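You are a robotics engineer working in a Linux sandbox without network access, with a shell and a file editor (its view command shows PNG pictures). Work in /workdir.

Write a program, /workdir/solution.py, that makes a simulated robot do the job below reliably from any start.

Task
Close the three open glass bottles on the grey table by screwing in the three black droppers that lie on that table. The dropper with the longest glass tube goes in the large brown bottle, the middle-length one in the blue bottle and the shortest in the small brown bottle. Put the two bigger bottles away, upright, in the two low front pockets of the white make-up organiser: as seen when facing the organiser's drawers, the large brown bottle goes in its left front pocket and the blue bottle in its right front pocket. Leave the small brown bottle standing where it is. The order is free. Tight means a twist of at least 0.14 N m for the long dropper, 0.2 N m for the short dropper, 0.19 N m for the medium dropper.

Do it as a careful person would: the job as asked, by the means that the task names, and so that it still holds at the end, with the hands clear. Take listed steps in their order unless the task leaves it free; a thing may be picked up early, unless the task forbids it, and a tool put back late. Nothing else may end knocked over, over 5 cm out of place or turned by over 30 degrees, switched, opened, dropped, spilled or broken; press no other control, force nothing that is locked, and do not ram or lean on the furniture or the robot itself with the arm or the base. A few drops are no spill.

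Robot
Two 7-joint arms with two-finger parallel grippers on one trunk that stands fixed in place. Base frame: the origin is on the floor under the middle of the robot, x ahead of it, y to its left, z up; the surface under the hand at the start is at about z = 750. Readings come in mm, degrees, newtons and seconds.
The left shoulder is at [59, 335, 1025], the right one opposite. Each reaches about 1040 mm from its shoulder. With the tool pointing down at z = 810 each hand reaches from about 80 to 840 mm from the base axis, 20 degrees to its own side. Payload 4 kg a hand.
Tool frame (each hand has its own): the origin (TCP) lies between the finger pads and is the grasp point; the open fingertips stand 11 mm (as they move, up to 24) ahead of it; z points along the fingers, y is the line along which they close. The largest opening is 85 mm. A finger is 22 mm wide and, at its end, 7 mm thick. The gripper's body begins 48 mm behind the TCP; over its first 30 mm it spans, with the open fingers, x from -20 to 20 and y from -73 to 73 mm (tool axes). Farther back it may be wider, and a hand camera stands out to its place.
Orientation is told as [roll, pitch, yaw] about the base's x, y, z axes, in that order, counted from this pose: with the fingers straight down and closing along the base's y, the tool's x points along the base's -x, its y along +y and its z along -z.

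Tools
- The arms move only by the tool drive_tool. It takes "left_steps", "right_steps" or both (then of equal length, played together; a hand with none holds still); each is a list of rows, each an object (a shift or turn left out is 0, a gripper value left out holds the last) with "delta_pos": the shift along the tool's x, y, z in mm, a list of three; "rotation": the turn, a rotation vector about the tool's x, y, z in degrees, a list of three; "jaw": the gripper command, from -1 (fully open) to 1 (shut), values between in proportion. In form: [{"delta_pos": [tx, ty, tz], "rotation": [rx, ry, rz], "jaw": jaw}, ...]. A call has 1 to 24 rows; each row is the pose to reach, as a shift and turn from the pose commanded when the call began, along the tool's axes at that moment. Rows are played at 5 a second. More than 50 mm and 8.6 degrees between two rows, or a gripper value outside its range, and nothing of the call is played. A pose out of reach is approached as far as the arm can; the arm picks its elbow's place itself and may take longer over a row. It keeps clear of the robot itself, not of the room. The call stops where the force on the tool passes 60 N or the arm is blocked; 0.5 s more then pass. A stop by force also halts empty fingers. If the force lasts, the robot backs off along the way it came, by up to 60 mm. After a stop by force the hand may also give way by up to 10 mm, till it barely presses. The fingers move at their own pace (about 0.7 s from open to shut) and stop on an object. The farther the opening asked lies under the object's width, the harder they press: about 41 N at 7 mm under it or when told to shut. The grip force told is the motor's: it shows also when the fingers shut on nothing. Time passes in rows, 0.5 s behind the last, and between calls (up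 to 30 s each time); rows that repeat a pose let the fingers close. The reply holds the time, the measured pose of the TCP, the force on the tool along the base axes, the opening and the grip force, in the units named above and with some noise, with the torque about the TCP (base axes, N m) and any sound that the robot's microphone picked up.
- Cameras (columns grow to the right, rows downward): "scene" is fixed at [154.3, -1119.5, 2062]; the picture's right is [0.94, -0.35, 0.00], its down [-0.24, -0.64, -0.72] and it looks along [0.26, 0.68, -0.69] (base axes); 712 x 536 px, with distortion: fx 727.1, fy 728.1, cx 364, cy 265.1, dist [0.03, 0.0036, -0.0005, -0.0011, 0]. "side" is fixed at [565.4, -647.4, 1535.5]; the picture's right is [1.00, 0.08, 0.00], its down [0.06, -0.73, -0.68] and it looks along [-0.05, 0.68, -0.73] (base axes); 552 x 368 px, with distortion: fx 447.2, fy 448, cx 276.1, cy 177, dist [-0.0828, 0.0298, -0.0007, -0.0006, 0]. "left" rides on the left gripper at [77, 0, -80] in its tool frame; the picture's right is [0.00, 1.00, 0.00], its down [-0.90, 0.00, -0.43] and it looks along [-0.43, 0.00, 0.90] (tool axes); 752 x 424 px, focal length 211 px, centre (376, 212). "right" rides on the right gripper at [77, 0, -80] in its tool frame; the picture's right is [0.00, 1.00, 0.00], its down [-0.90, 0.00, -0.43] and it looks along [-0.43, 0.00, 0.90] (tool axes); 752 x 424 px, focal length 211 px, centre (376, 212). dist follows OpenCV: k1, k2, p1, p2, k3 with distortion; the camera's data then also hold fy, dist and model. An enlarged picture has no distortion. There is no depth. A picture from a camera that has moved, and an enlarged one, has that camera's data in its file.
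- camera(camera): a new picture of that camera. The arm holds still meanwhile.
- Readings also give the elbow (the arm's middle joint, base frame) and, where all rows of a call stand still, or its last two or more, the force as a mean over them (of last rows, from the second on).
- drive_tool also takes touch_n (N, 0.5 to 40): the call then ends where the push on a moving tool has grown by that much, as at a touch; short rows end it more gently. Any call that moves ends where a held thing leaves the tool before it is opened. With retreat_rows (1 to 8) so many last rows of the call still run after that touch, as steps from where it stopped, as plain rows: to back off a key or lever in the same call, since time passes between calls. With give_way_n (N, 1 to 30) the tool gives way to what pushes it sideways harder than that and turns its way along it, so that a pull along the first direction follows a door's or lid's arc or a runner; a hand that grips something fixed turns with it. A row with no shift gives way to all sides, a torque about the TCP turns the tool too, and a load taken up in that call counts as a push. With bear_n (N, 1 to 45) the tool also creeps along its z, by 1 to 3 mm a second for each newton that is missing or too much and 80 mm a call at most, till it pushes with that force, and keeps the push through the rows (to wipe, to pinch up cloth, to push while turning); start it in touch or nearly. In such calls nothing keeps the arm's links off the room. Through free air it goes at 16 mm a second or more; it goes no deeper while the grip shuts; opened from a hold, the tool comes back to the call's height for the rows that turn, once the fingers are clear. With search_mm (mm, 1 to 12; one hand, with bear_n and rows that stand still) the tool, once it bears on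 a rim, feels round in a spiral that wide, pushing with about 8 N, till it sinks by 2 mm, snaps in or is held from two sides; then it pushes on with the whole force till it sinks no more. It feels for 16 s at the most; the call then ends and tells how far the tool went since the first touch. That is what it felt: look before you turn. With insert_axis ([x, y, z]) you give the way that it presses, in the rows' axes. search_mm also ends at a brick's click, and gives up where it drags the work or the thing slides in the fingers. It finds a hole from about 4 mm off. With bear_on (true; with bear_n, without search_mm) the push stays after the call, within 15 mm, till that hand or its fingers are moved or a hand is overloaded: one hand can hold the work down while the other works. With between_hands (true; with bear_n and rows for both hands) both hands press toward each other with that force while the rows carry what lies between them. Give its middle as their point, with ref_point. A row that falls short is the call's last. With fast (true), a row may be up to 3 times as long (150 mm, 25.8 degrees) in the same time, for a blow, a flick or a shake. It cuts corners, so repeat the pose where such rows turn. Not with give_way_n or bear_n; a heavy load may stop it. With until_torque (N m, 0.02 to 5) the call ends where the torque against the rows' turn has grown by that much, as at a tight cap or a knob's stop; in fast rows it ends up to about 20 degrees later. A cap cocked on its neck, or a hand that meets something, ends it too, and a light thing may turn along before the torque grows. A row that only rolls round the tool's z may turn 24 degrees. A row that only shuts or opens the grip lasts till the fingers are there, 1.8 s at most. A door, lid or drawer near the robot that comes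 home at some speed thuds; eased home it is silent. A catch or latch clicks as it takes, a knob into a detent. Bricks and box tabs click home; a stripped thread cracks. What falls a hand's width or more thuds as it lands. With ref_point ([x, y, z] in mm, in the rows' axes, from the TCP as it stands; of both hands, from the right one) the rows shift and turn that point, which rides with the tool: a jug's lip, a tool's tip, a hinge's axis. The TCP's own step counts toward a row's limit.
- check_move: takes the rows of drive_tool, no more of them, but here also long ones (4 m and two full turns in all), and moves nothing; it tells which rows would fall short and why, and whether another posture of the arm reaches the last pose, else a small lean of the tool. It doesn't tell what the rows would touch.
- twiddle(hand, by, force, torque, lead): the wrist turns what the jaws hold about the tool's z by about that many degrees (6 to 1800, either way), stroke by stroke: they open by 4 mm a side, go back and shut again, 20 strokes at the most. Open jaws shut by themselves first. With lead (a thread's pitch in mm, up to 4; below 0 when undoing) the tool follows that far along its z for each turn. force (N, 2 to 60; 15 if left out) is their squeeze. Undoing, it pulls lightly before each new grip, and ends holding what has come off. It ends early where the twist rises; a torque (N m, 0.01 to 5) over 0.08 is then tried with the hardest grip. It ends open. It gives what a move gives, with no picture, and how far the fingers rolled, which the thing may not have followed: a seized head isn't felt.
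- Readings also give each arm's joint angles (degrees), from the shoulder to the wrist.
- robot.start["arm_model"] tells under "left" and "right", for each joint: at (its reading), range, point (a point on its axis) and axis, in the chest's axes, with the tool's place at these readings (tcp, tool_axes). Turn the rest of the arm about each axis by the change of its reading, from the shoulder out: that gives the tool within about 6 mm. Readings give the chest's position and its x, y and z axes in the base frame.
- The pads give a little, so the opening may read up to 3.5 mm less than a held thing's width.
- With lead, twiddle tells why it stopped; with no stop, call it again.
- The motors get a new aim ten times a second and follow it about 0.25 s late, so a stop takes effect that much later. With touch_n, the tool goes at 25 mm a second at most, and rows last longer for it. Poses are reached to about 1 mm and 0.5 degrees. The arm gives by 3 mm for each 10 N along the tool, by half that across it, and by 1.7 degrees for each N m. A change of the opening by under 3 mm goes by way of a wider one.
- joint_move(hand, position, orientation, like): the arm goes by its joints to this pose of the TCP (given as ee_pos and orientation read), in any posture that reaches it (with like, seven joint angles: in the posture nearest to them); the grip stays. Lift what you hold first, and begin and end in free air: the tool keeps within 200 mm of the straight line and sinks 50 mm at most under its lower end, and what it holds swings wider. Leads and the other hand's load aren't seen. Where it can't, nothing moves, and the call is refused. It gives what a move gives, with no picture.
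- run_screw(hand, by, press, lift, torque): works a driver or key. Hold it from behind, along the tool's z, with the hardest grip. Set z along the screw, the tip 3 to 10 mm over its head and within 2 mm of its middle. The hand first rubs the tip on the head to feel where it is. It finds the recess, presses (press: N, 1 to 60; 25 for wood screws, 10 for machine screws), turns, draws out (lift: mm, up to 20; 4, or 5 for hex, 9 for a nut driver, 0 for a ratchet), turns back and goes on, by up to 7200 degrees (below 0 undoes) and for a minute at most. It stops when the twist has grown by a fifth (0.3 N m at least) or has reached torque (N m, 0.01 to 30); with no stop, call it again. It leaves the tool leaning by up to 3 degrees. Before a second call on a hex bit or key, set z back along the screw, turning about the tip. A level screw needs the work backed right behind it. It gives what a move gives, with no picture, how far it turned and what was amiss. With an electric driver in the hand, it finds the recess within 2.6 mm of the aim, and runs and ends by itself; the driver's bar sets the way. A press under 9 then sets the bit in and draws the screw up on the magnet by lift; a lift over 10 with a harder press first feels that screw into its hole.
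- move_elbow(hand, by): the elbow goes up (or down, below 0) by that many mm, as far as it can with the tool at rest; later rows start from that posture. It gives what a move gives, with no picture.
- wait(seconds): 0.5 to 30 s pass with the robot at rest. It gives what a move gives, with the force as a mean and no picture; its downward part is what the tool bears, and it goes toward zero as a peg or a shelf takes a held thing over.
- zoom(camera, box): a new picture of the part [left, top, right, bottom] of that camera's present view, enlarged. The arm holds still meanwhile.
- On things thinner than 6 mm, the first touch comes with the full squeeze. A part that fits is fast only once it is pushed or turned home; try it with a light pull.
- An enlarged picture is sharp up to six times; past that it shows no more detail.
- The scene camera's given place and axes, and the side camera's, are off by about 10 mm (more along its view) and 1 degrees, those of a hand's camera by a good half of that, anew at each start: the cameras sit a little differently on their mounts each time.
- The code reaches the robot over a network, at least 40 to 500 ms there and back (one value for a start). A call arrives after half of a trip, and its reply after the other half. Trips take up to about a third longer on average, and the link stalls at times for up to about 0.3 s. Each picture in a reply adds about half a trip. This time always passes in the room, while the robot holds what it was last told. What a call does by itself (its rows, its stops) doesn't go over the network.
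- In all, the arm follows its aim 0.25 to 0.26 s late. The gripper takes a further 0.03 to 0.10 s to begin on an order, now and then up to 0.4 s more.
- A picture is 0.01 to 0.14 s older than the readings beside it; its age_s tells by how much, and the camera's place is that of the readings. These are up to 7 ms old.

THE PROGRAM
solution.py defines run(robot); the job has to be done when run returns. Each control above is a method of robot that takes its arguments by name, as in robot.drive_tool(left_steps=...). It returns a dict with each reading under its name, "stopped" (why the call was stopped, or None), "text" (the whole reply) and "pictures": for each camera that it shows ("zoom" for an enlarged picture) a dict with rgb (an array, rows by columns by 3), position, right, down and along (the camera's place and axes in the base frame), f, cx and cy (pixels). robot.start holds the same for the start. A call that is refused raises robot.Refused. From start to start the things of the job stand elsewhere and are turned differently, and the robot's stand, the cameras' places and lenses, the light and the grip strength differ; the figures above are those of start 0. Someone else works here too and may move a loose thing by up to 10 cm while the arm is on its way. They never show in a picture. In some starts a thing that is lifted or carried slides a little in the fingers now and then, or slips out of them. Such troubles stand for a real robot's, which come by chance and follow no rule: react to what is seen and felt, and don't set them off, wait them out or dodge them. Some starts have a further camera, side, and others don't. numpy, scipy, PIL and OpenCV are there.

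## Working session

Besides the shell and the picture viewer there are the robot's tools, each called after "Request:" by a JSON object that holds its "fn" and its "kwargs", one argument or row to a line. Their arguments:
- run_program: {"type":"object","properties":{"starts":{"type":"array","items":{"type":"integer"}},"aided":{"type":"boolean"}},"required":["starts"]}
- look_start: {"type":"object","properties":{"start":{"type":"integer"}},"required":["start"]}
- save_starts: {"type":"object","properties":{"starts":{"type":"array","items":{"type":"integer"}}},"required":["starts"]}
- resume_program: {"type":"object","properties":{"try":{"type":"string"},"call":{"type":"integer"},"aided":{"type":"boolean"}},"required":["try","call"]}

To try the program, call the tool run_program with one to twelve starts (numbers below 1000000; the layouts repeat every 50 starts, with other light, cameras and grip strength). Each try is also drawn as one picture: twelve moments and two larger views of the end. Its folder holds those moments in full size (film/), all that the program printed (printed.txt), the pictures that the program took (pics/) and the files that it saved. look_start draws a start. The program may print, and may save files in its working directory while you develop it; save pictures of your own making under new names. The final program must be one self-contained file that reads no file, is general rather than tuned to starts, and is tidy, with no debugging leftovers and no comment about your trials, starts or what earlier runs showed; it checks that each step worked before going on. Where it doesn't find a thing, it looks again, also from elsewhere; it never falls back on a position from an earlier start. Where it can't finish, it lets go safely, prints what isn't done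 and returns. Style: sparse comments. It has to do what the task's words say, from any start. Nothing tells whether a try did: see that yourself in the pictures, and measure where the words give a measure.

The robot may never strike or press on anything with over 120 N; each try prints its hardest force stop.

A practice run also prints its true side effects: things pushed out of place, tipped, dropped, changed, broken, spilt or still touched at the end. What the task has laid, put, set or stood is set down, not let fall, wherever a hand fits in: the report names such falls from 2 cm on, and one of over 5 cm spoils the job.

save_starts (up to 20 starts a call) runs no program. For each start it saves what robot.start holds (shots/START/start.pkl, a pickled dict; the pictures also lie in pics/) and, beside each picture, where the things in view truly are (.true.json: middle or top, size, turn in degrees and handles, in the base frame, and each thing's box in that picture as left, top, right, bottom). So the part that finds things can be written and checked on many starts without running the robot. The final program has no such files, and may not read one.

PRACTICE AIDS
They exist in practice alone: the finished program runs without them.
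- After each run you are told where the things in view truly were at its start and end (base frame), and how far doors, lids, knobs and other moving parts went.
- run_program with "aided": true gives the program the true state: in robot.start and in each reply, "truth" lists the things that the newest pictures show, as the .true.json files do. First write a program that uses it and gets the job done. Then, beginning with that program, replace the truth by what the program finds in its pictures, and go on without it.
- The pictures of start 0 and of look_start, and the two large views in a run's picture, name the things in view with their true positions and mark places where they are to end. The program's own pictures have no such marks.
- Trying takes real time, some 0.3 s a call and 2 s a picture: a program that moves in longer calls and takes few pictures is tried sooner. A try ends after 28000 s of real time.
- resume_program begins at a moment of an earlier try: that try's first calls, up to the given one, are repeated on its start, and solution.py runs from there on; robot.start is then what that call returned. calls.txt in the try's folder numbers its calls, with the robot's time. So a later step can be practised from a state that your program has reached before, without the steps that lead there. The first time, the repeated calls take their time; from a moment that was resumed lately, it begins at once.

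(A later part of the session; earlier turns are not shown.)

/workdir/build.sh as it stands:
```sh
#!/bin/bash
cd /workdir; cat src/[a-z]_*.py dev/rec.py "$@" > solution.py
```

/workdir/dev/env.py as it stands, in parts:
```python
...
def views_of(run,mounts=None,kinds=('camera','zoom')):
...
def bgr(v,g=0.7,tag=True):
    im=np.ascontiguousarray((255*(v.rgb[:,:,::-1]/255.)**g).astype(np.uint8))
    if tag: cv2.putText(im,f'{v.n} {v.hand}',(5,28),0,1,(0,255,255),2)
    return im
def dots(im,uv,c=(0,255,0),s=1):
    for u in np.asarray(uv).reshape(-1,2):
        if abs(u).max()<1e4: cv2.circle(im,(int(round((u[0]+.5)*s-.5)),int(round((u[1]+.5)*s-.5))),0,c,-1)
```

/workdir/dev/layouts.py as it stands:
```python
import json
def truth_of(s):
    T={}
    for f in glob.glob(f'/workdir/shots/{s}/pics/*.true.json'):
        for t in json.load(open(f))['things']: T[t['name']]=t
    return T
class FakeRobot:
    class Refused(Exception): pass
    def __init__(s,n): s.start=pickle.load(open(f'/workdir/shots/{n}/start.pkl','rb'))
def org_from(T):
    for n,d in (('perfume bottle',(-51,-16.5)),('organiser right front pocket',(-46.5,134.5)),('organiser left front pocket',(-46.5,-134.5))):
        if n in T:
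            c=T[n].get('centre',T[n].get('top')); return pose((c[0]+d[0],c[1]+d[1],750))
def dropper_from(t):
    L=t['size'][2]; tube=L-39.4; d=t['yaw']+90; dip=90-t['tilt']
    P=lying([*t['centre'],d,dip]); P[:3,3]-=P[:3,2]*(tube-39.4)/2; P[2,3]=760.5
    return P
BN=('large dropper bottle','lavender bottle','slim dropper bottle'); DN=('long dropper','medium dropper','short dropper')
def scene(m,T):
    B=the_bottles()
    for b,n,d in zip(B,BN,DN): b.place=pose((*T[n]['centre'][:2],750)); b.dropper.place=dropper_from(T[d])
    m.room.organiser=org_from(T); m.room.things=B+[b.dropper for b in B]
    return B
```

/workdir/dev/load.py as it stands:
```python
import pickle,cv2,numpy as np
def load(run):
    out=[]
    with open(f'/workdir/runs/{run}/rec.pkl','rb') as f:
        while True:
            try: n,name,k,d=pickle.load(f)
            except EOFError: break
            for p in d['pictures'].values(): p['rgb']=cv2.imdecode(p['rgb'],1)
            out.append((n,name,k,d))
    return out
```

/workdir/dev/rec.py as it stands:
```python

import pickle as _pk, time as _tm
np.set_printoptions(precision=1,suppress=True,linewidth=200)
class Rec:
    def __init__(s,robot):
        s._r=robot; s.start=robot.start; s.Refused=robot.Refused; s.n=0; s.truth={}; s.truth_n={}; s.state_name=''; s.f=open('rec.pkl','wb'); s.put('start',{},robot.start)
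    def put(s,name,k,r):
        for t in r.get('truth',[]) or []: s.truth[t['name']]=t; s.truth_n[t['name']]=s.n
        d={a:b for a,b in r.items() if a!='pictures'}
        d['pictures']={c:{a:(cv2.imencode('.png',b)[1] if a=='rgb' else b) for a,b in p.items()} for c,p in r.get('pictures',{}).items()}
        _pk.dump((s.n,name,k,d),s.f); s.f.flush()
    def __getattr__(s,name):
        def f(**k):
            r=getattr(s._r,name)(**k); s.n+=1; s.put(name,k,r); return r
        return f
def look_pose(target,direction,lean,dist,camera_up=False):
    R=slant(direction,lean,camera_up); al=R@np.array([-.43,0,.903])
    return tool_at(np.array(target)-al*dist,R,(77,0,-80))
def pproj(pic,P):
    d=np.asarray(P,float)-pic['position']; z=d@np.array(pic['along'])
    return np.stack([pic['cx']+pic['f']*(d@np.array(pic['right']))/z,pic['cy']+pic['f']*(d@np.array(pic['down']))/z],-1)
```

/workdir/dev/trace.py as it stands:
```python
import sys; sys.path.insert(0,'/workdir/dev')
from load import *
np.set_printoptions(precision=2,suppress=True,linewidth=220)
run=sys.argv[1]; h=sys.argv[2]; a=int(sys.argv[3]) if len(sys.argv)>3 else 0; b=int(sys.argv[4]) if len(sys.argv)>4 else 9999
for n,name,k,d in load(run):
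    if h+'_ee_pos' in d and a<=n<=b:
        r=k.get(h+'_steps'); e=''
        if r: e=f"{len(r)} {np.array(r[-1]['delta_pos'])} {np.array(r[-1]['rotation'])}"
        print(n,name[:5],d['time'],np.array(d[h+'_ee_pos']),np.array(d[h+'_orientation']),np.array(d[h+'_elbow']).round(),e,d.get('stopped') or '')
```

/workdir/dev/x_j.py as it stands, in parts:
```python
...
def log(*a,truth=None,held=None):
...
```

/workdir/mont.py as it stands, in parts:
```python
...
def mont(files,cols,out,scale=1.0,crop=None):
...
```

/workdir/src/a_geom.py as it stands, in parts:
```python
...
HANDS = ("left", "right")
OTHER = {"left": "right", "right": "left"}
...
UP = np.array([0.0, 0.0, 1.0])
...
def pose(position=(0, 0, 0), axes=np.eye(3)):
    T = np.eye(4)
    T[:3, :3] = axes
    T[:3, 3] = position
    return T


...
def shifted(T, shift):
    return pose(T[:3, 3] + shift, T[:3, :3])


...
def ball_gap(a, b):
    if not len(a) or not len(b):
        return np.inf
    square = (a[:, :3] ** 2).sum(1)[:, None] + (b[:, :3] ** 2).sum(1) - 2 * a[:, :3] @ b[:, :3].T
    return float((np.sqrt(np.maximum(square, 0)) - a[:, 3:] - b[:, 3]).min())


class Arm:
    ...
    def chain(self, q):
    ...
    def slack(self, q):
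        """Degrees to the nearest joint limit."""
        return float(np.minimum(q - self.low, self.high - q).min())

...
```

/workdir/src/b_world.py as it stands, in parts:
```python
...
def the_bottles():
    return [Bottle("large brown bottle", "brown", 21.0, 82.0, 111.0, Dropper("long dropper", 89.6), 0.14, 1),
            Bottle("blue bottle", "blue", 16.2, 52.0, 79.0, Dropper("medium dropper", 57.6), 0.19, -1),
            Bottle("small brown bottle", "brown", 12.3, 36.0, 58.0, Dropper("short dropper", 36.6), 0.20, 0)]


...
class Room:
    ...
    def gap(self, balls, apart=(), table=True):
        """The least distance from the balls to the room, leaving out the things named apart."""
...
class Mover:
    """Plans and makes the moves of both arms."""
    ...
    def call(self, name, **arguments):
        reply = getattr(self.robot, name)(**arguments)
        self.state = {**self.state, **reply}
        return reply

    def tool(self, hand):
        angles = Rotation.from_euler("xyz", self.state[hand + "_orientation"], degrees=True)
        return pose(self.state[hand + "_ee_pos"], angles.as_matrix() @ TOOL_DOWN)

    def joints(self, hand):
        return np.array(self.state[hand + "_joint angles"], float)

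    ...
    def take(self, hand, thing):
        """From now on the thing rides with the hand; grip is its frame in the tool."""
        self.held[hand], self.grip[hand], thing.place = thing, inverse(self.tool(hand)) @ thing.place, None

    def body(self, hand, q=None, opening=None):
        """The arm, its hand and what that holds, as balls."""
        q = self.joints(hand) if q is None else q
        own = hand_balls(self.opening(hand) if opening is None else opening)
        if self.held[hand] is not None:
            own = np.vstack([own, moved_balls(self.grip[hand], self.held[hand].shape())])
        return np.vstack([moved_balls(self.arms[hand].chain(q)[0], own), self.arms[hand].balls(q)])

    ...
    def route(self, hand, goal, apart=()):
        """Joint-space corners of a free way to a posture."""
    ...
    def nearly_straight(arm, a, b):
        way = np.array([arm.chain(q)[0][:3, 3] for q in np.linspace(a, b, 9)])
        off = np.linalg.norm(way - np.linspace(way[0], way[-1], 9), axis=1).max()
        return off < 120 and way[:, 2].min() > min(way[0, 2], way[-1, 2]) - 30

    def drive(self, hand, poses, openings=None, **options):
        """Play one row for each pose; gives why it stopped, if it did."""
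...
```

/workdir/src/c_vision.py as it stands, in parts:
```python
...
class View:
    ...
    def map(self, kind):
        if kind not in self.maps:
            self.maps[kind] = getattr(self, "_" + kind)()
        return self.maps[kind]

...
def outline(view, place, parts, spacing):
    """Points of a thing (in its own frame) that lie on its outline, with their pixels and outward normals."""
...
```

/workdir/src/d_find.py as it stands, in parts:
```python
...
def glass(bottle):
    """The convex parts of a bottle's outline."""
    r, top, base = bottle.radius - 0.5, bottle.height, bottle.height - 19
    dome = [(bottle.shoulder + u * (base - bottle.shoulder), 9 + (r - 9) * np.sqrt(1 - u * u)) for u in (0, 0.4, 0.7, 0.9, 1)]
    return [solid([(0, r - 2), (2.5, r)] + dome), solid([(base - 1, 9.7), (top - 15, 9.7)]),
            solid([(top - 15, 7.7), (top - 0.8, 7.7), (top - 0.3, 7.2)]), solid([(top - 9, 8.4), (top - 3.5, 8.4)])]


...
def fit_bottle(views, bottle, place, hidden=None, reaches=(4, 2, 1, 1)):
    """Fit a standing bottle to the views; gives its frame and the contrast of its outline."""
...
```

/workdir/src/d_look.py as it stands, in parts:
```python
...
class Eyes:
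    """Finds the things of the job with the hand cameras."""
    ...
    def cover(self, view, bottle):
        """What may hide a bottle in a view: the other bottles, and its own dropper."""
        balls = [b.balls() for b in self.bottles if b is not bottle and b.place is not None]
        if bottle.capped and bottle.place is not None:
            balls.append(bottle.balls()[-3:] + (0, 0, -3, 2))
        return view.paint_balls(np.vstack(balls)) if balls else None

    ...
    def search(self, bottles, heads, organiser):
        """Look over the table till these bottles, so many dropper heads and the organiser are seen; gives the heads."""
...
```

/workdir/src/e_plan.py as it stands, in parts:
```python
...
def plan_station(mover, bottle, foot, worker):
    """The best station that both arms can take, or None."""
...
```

View /workdir/v/a.png

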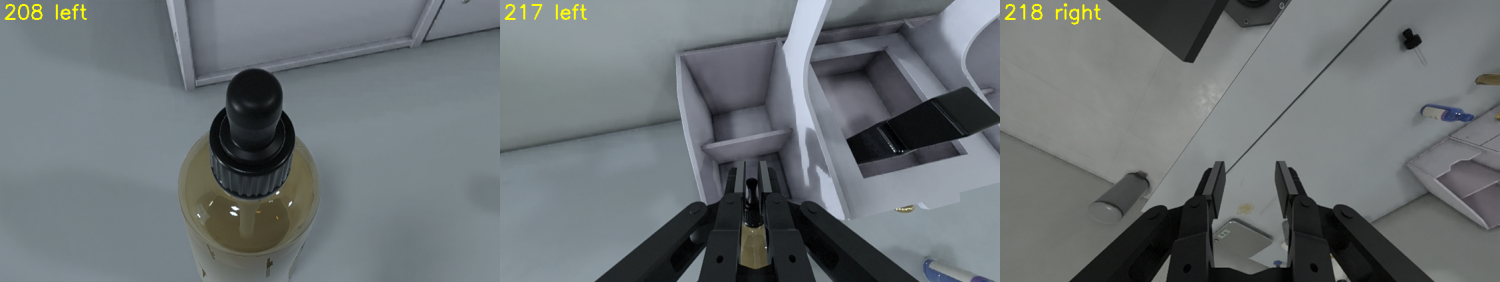

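```bash
cd /workdir; cat > dev/x_9.py <<'E'
import pickle as _p
def dev_mover(robot):
    r=Rec(robot)
    s0=_p.load(open('/workdir/shots/0/start.pkl','rb'))
    r.start={**{k:v for k,v in s0.items() if k not in('truth',)},**r.start}
    return r,Mover(r)
def run(robot):
    r,m=dev_mover(robot); h='left'; A=m.tool(h)
    def z():
        m.call('camera',camera=h); t=r.truth['large dropper bottle']; s=m.state
        print(s['time'],(m.tool(h)-A)[:3,3],s[h+'_width'],s[h+'_gripper_force'],np.array(t['centre'])-m.tool(h)[:3,3],t['tilt'],(s['stopped'] or '')[:60])
    z()
    for d in ((0,0,12),(0,0,25),(20,-20,25),(35,-43,25),(35,-43,45),(35,-43,65),(35,-43,85),(35,-43,110),(35,-43,125),(60,-43,125),(90,-43,125),(130,-43,125)):
        m.drive(h,[shifted(A,d)]); z()
E
./build.sh dev/x_9.py; for s in 2 8; do tail -3 runs/020_start$s/calls.txt | cut -c1-200;  grep -n -i refus runs/020_start$s/calls.txt | cut -c1-300; done; python3 dev/trace.py 020_start2 left 255 262; python3 dev/trace.py 020_start8 right 138 145; grep station runs/020_start{2,8}/log.txt
```

```text
260 483.2 s camera
261 483.4 s camera
262 483.6 s camera
143 298.1 s camera
144 298.6 s camera
145 299.2 s camera
256 drive 479.0 [ 547.5 -229.6  784.5] [  0.1 -45.   -0.1] [ 276.   12. 1200.] 4 [51.23 -0.1  49.49] [0.37 0.   0.37] 
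257 drive 480.0 [ 547.4 -229.7  777.6] [  0.1 -45.   -0.2] [ 276.    8. 1191.] 1 [5.66 0.   5.66] [0. 0. 0.] 
258 drive 481.2 [ 547.4 -229.4  777.5] [  0.1 -44.9  -0.2] [ 276.    8. 1191.] 1 [0. 0. 0.] [0. 0. 0.] 
259 drive 482.8 [ 547.3 -229.3  837.2] [  0.1 -44.9  -0.1] [ 271.   28. 1229.] 5 [-42.43   0.   -42.43] [0. 0. 0.] 
138 drive 291.6 [449.  210.2 784. ] [ -0.2 -45.1   0.1] [ 219.   -2. 1234.] 4 [50.73  0.34 50.13] [-0.11 -0.02 -0.1 ] 
139 drive 292.8 [449.6 210.5 776.6] [ -0.2 -45.    0.1] [ 219.    1. 1228.] 1 [5.66 0.   5.66] [0. 0. 0.] 
140 drive 293.9 [449.3 210.  776.7] [ -0.2 -45.    0.5] [ 217.    3. 1230.] 1 [ 0.22 -0.37 -0.35] [-0.16 -0.   -0.02] 
141 drive 295.3 [449.8 209.6 776.6] [ -0.2 -45.    0.5] [ 221.    2. 1229.] 1 [0. 0. 0.] [0. 0. 0.] 
142 drive 297.3 [447.9 209.6 836.9] [ -0.2 -45.    0.5] [ 216.  -21. 1270.] 5 [-42.43   0.1  -42.43] [0. 0. 0.] 
runs/020_start2/log.txt:108 207s station worker=right holder=left hold=[-60.  78.  70.] lean=45.0 first=80.0 stroke=60.0 second=30.0 ease=36.0
runs/020_start2/log.txt:242 452s station worker=left holder=right hold=[70. 78. 40.] lean=45.0 first=-10.0 stroke=60.0 second=-60.0 ease=37.5
runs/020_start8/log.txt:118 248s station worker=right holder=left hold=[-50.  78.  70.] lean=45.0 first=90.0 stroke=60.0 second=40.0 ease=37.8
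```

Request:
{"fn": "resume_program", "kwargs": {
  "try": "020_start6",
  "call": 214,
  "aided": true
}}

```text
start 6: the program ran to its end; ended at 397 s after 25 calls; force stops 0; side effects: bottle large/cap is still touched; picture: runs/021_start6/film.png
truly, at the start (base frame, mm): large dropper bottle middle [731.0, 102.0, 805.0], turned 55.0 degrees; lavender bottle middle [690.0, -163.0, 789.0], turned 26.0 degrees; slim dropper bottle middle [711.0, -54.0, 779.0], turned -33.0 degrees; organiser left front pocket top [859.0, 54.0, 757.0], turned -90.0 degrees; organiser right front pocket top [859.0, -215.0, 757.0], turned -90.0 degrees; medium dropper middle [530.0, -130.0, 760.0], turned -90.0 degrees; long dropper middle [546.0, 210.0, 758.0], turned -90.0 degrees; short dropper middle [584.0, 65.0, 761.0], turned 165.0 degrees
truly, at the end (base frame, mm): large dropper bottle middle [848.0, 75.0, 913.0], turned 46.0 degrees; lavender bottle middle [690.0, -163.0, 789.0], turned 26.0 degrees; slim dropper bottle middle [711.0, -54.0, 779.0], turned -33.0 degrees; organiser left front pocket top [859.0, 54.0, 757.0], turned -90.0 degrees; organiser right front pocket top [859.0, -215.0, 757.0], turned -90.0 degrees; long dropper middle [851.0, 72.0, 929.0], turned 63.0 degrees; perfume cap middle [864.0, -64.0, 909.0], turned -82.0 degrees; swivel mirror middle [946.0, -80.0, 988.0], turned to 124.1 degrees (shut 0.0, open 180.0); perfume bottle middle [864.0, -64.0, 861.0], turned -82.0 degrees; organiser lid middle [893.0, -80.0, 870.0], turned to -0.0 degrees (shut 0.0, open 67.0); organiser top drawer middle [896.0, -80.0, 830.0], slid to 0.0 (shut 0.0, open 140.0); make-up organiser middle [905.0, -81.0, 879.0], turned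 -90.0 degrees; organiser bottom drawer middle [896.0, -80.0, 773.0], slid to 0.0 (shut 0.0, open 140.0); short dropper middle [584.0, 65.0, 761.0], turned 165.0 degrees; glass stirring rod middle [615.0, -650.0, 753.0], turned -82.0 degrees; medium dropper middle [530.0, -130.0, 760.0], turned -90.0 degrees
truly, parts that move: organiser lid turns from 0 (shut) to 67 (open) degrees: -0 at the start, -0 to -0 on the way, -0 at the end; organiser top drawer slides from 0 (shut) to 140 (open) mm: 0 at the start, 0 to 0 on the way, 0 at the end; swivel mirror turns from 0 (shut) to 180 (open) degrees: 124.1 at the start, 124.1 to 124.1 on the way, 124.1 at the end; organiser bottom drawer slides from 0 (shut) to 140 (open) mm: 0 at the start, 0 to 0 on the way, 0 at the end
379.6 [0. 0. 0.] 21.3 28.9 [ 14.5  -2.5 -66.4] 0 
380.8 [ 0.6 -0.9 11.7] 21.3 28.8 [ 14.9  -2.6 -66.1] 0 
382.8 [ 1.3 -0.6 25.1] 11.5 28.5 [ 16.2  -1.9 -91.5] 1 
384.1 [ 18.7 -19.2  26.4] 11.5 29.0 [  6.8   7.7 -90.8] 11 
385.4 [ 32.2 -43.6  24.8] 11.5 28.8 [ -0.7  15.1 -88.2] 19 
387.4 [ 33.  -43.2  45.7] 11.5 28.7 [  0.5  11.7 -89.1] 16 
388.6 [ 33.5 -42.8  67.4] 11.5 28.7 [  0.   10.3 -88.8] 16 
389.8 [ 33.4 -42.3  85.9] 11.5 28.6 [  1.1  10.8 -89.3] 16 
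391.1 [ 33.7 -41.5 111.6] 11.5 28.8 [  0.8  11.  -89. ] 16 
392.6 [ 34.7 -40.4 126.2] 11.5 28.7 [  0.8  10.9 -89.6] 16 
393.9 [ 59.5 -42.2 126.8] 11.5 29.0 [  1.   11.7 -89.2] 16 
395.1 [ 88.5 -43.6 129. ] 11.5 28.5 [  1.   11.1 -89.4] 16 
396.3 [130.8 -39.9 129.9] 11.5 28.5 [  1.7  11.4 -90.3] 16
```

```bash
cd /workdir; cat > dev/t21.py <<'E'
exec(open('/workdir/dev/env.py').read()); exec(open('/workdir/dev/layouts.py').read())
for s,n,i,w in ((2,259,1,'left'),(8,142,0,'right')):
    T=truth_of(s); m=Mover(FakeRobot(s)); B=scene(m,T); b=B[i]
    if i: B[0].place=None; B[0].dropper.place=None
    st=plan_station(m,b,b.place[:3,3],w); print(st.hold,st.first)
    for k,name,a,d in load(f'020_start{s}'):
        if k<=n: m.state={**m.state,**d}
    b.dropper.place=shifted(b.dropper.place,60*UP); m.take(w,b.dropper)
    arm=m.arms[w]; q0=m.joints(w); print(q0,'->',st.working[0]); o=m.body(OTHER[w])
    for c in m.route(w,st.working[0]):
        for count in range(1, 8):
            legs = [q0 + (c - q0) * k / count for k in range(count + 1)]
            if all(m.nearly_straight(arm, a, b) for a, b in zip(legs, legs[1:])): break
        print('corner',c,count)
        for q in np.linspace(q0,c,7): print('   ',arm.chain(q)[0][:3,3].round(),round(ball_gap(m.body(w,q),o)),round(m.room.gap(m.body(w,q))),round(arm.slack(q)))
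        q0=c
print(arm.low,arm.high)
E
python3 dev/t21.py
```

```text
(np.float64(70.0), 78.0, 40.0) -10.0
[ 56.2  61.3 -17.8  64.8  72.9  57.5  73.4] -> [ 23.24  67.42 -51.19  32.66  34.51  46.84  16.39]
corner [ 20.75  60.36 -51.79  38.25  33.72  49.02  13.38] 1
    [ 547. -229.  838.] 67 59 60
    [ 562. -233.  842.] 66 59 58
    [ 580. -238.  858.] 61 61 54
    [ 603. -244.  885.] 55 75 50
    [ 633. -246.  926.] 58 70 45
    [ 669. -241.  978.] 80 82 41
    [ 710. -224. 1040.] 100 130 36
corner [ 23.24  67.42 -51.19  32.66  34.51  46.84  16.39] 1
    [ 710. -224. 1040.] 100 130 36
    [ 714. -227. 1031.] 92 120 35
    [ 719. -230. 1021.] 85 109 34
    [ 723. -234. 1011.] 79 99 33
    [ 727. -236. 1001.] 73 89 33
    [ 730. -239.  991.] 69 78 32
    [ 734. -242.  980.] 66 68 31
(np.float64(-50.0), 78.0, 70.0) 90.0
[ 64.2  55.  -15.3  80.1  73.2  58.1  59.6] -> [ 39.54  46.31 -15.66  54.98  26.34  36.6  -20.98]
corner [ 38.93  40.26 -17.28  55.7   25.04  42.03 -19.84] 1
    [448. 209. 836.] 52 58 59
    [473. 211. 859.] 63 68 62
    [499. 216. 889.] 60 70 64
    [527. 223. 928.] 62 71 66
    [558. 230. 977.] 63 70 62
    [ 591.  234. 1035.] 83 78 58
    [ 624.  231. 1104.] 92 129 54
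corner [ 39.54  46.31 -15.66  54.98  26.34  36.6  -20.98] 1
    [ 624.  231. 1104.] 92 129 54
    [ 629.  234. 1095.] 86 118 54
    [ 633.  237. 1085.] 80 108 53
    [ 637.  240. 1075.] 75 98 53
    [ 641.  243. 1065.] 71 88 53
    [ 645.  246. 1055.] 68 78 53
    [ 648.  249. 1044.] 67 68 53
[-175. -126. -175.    2. -175. -117. -175.] [175. 126. 175. 145. 175. 117. 175.]
```

```bash
cd /workdir; cat > dev/t22.py <<'E'
exec(open('/workdir/dev/env.py').read())
import re
def mounts_of(run):
    l=[l for l in open(f'runs/{run}/log.txt') if 'survey' in l][0]
    return {h:np.array(re.search(h+r'=\[(.*?)\]',l).group(1).split(),float) for h in HANDS}
ims=[]
for run,n,i,p in (('020_start3',241,0,(722,151,750)),('020_start9',395,1,(672,-154,750))):
    V,_,_=views_of(run,mounts_of(run)); v=[v for v in V if v.n==n][0]; b=the_bottles()[i]; b.capped=True; b.place=pose(p)
    e=Eyes.__new__(Eyes); e.bottles=[b]; hid=e.cover(v,b)
    im=bgr(v); im[hid>0,2]=150; dots(im,outline(v,b.place,glass(b),3)[1]); ims.append(im); ims.append(cv2.cvtColor((v.map(b.colour)*255).astype(np.uint8),cv2.COLOR_GRAY2BGR))
    print(fit_bottle([v],b,b.place,hid))
mont(ims,2,'v/a.png',0.7)
E
python3 dev/t22.py
```

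```text
(array([[  1.  ,   0.  ,   0.  , 720.86],
       [  0.  ,   1.  ,   0.  , 151.79],
       [  0.  ,   0.  ,   1.  , 750.  ],
       [  0.  ,   0.  ,   0.  ,   1.  ]]), np.float64(0.3979874376980764))
(array([[   1.  ,    0.  ,    0.  ,  671.85],
       [   0.  ,    1.  ,    0.  , -153.88],
       [   0.  ,    0.  ,    1.  ,  750.  ],
       [   0.  ,    0.  ,    0.  ,    1.  ]]), np.float64(0.3039901836498364))
```

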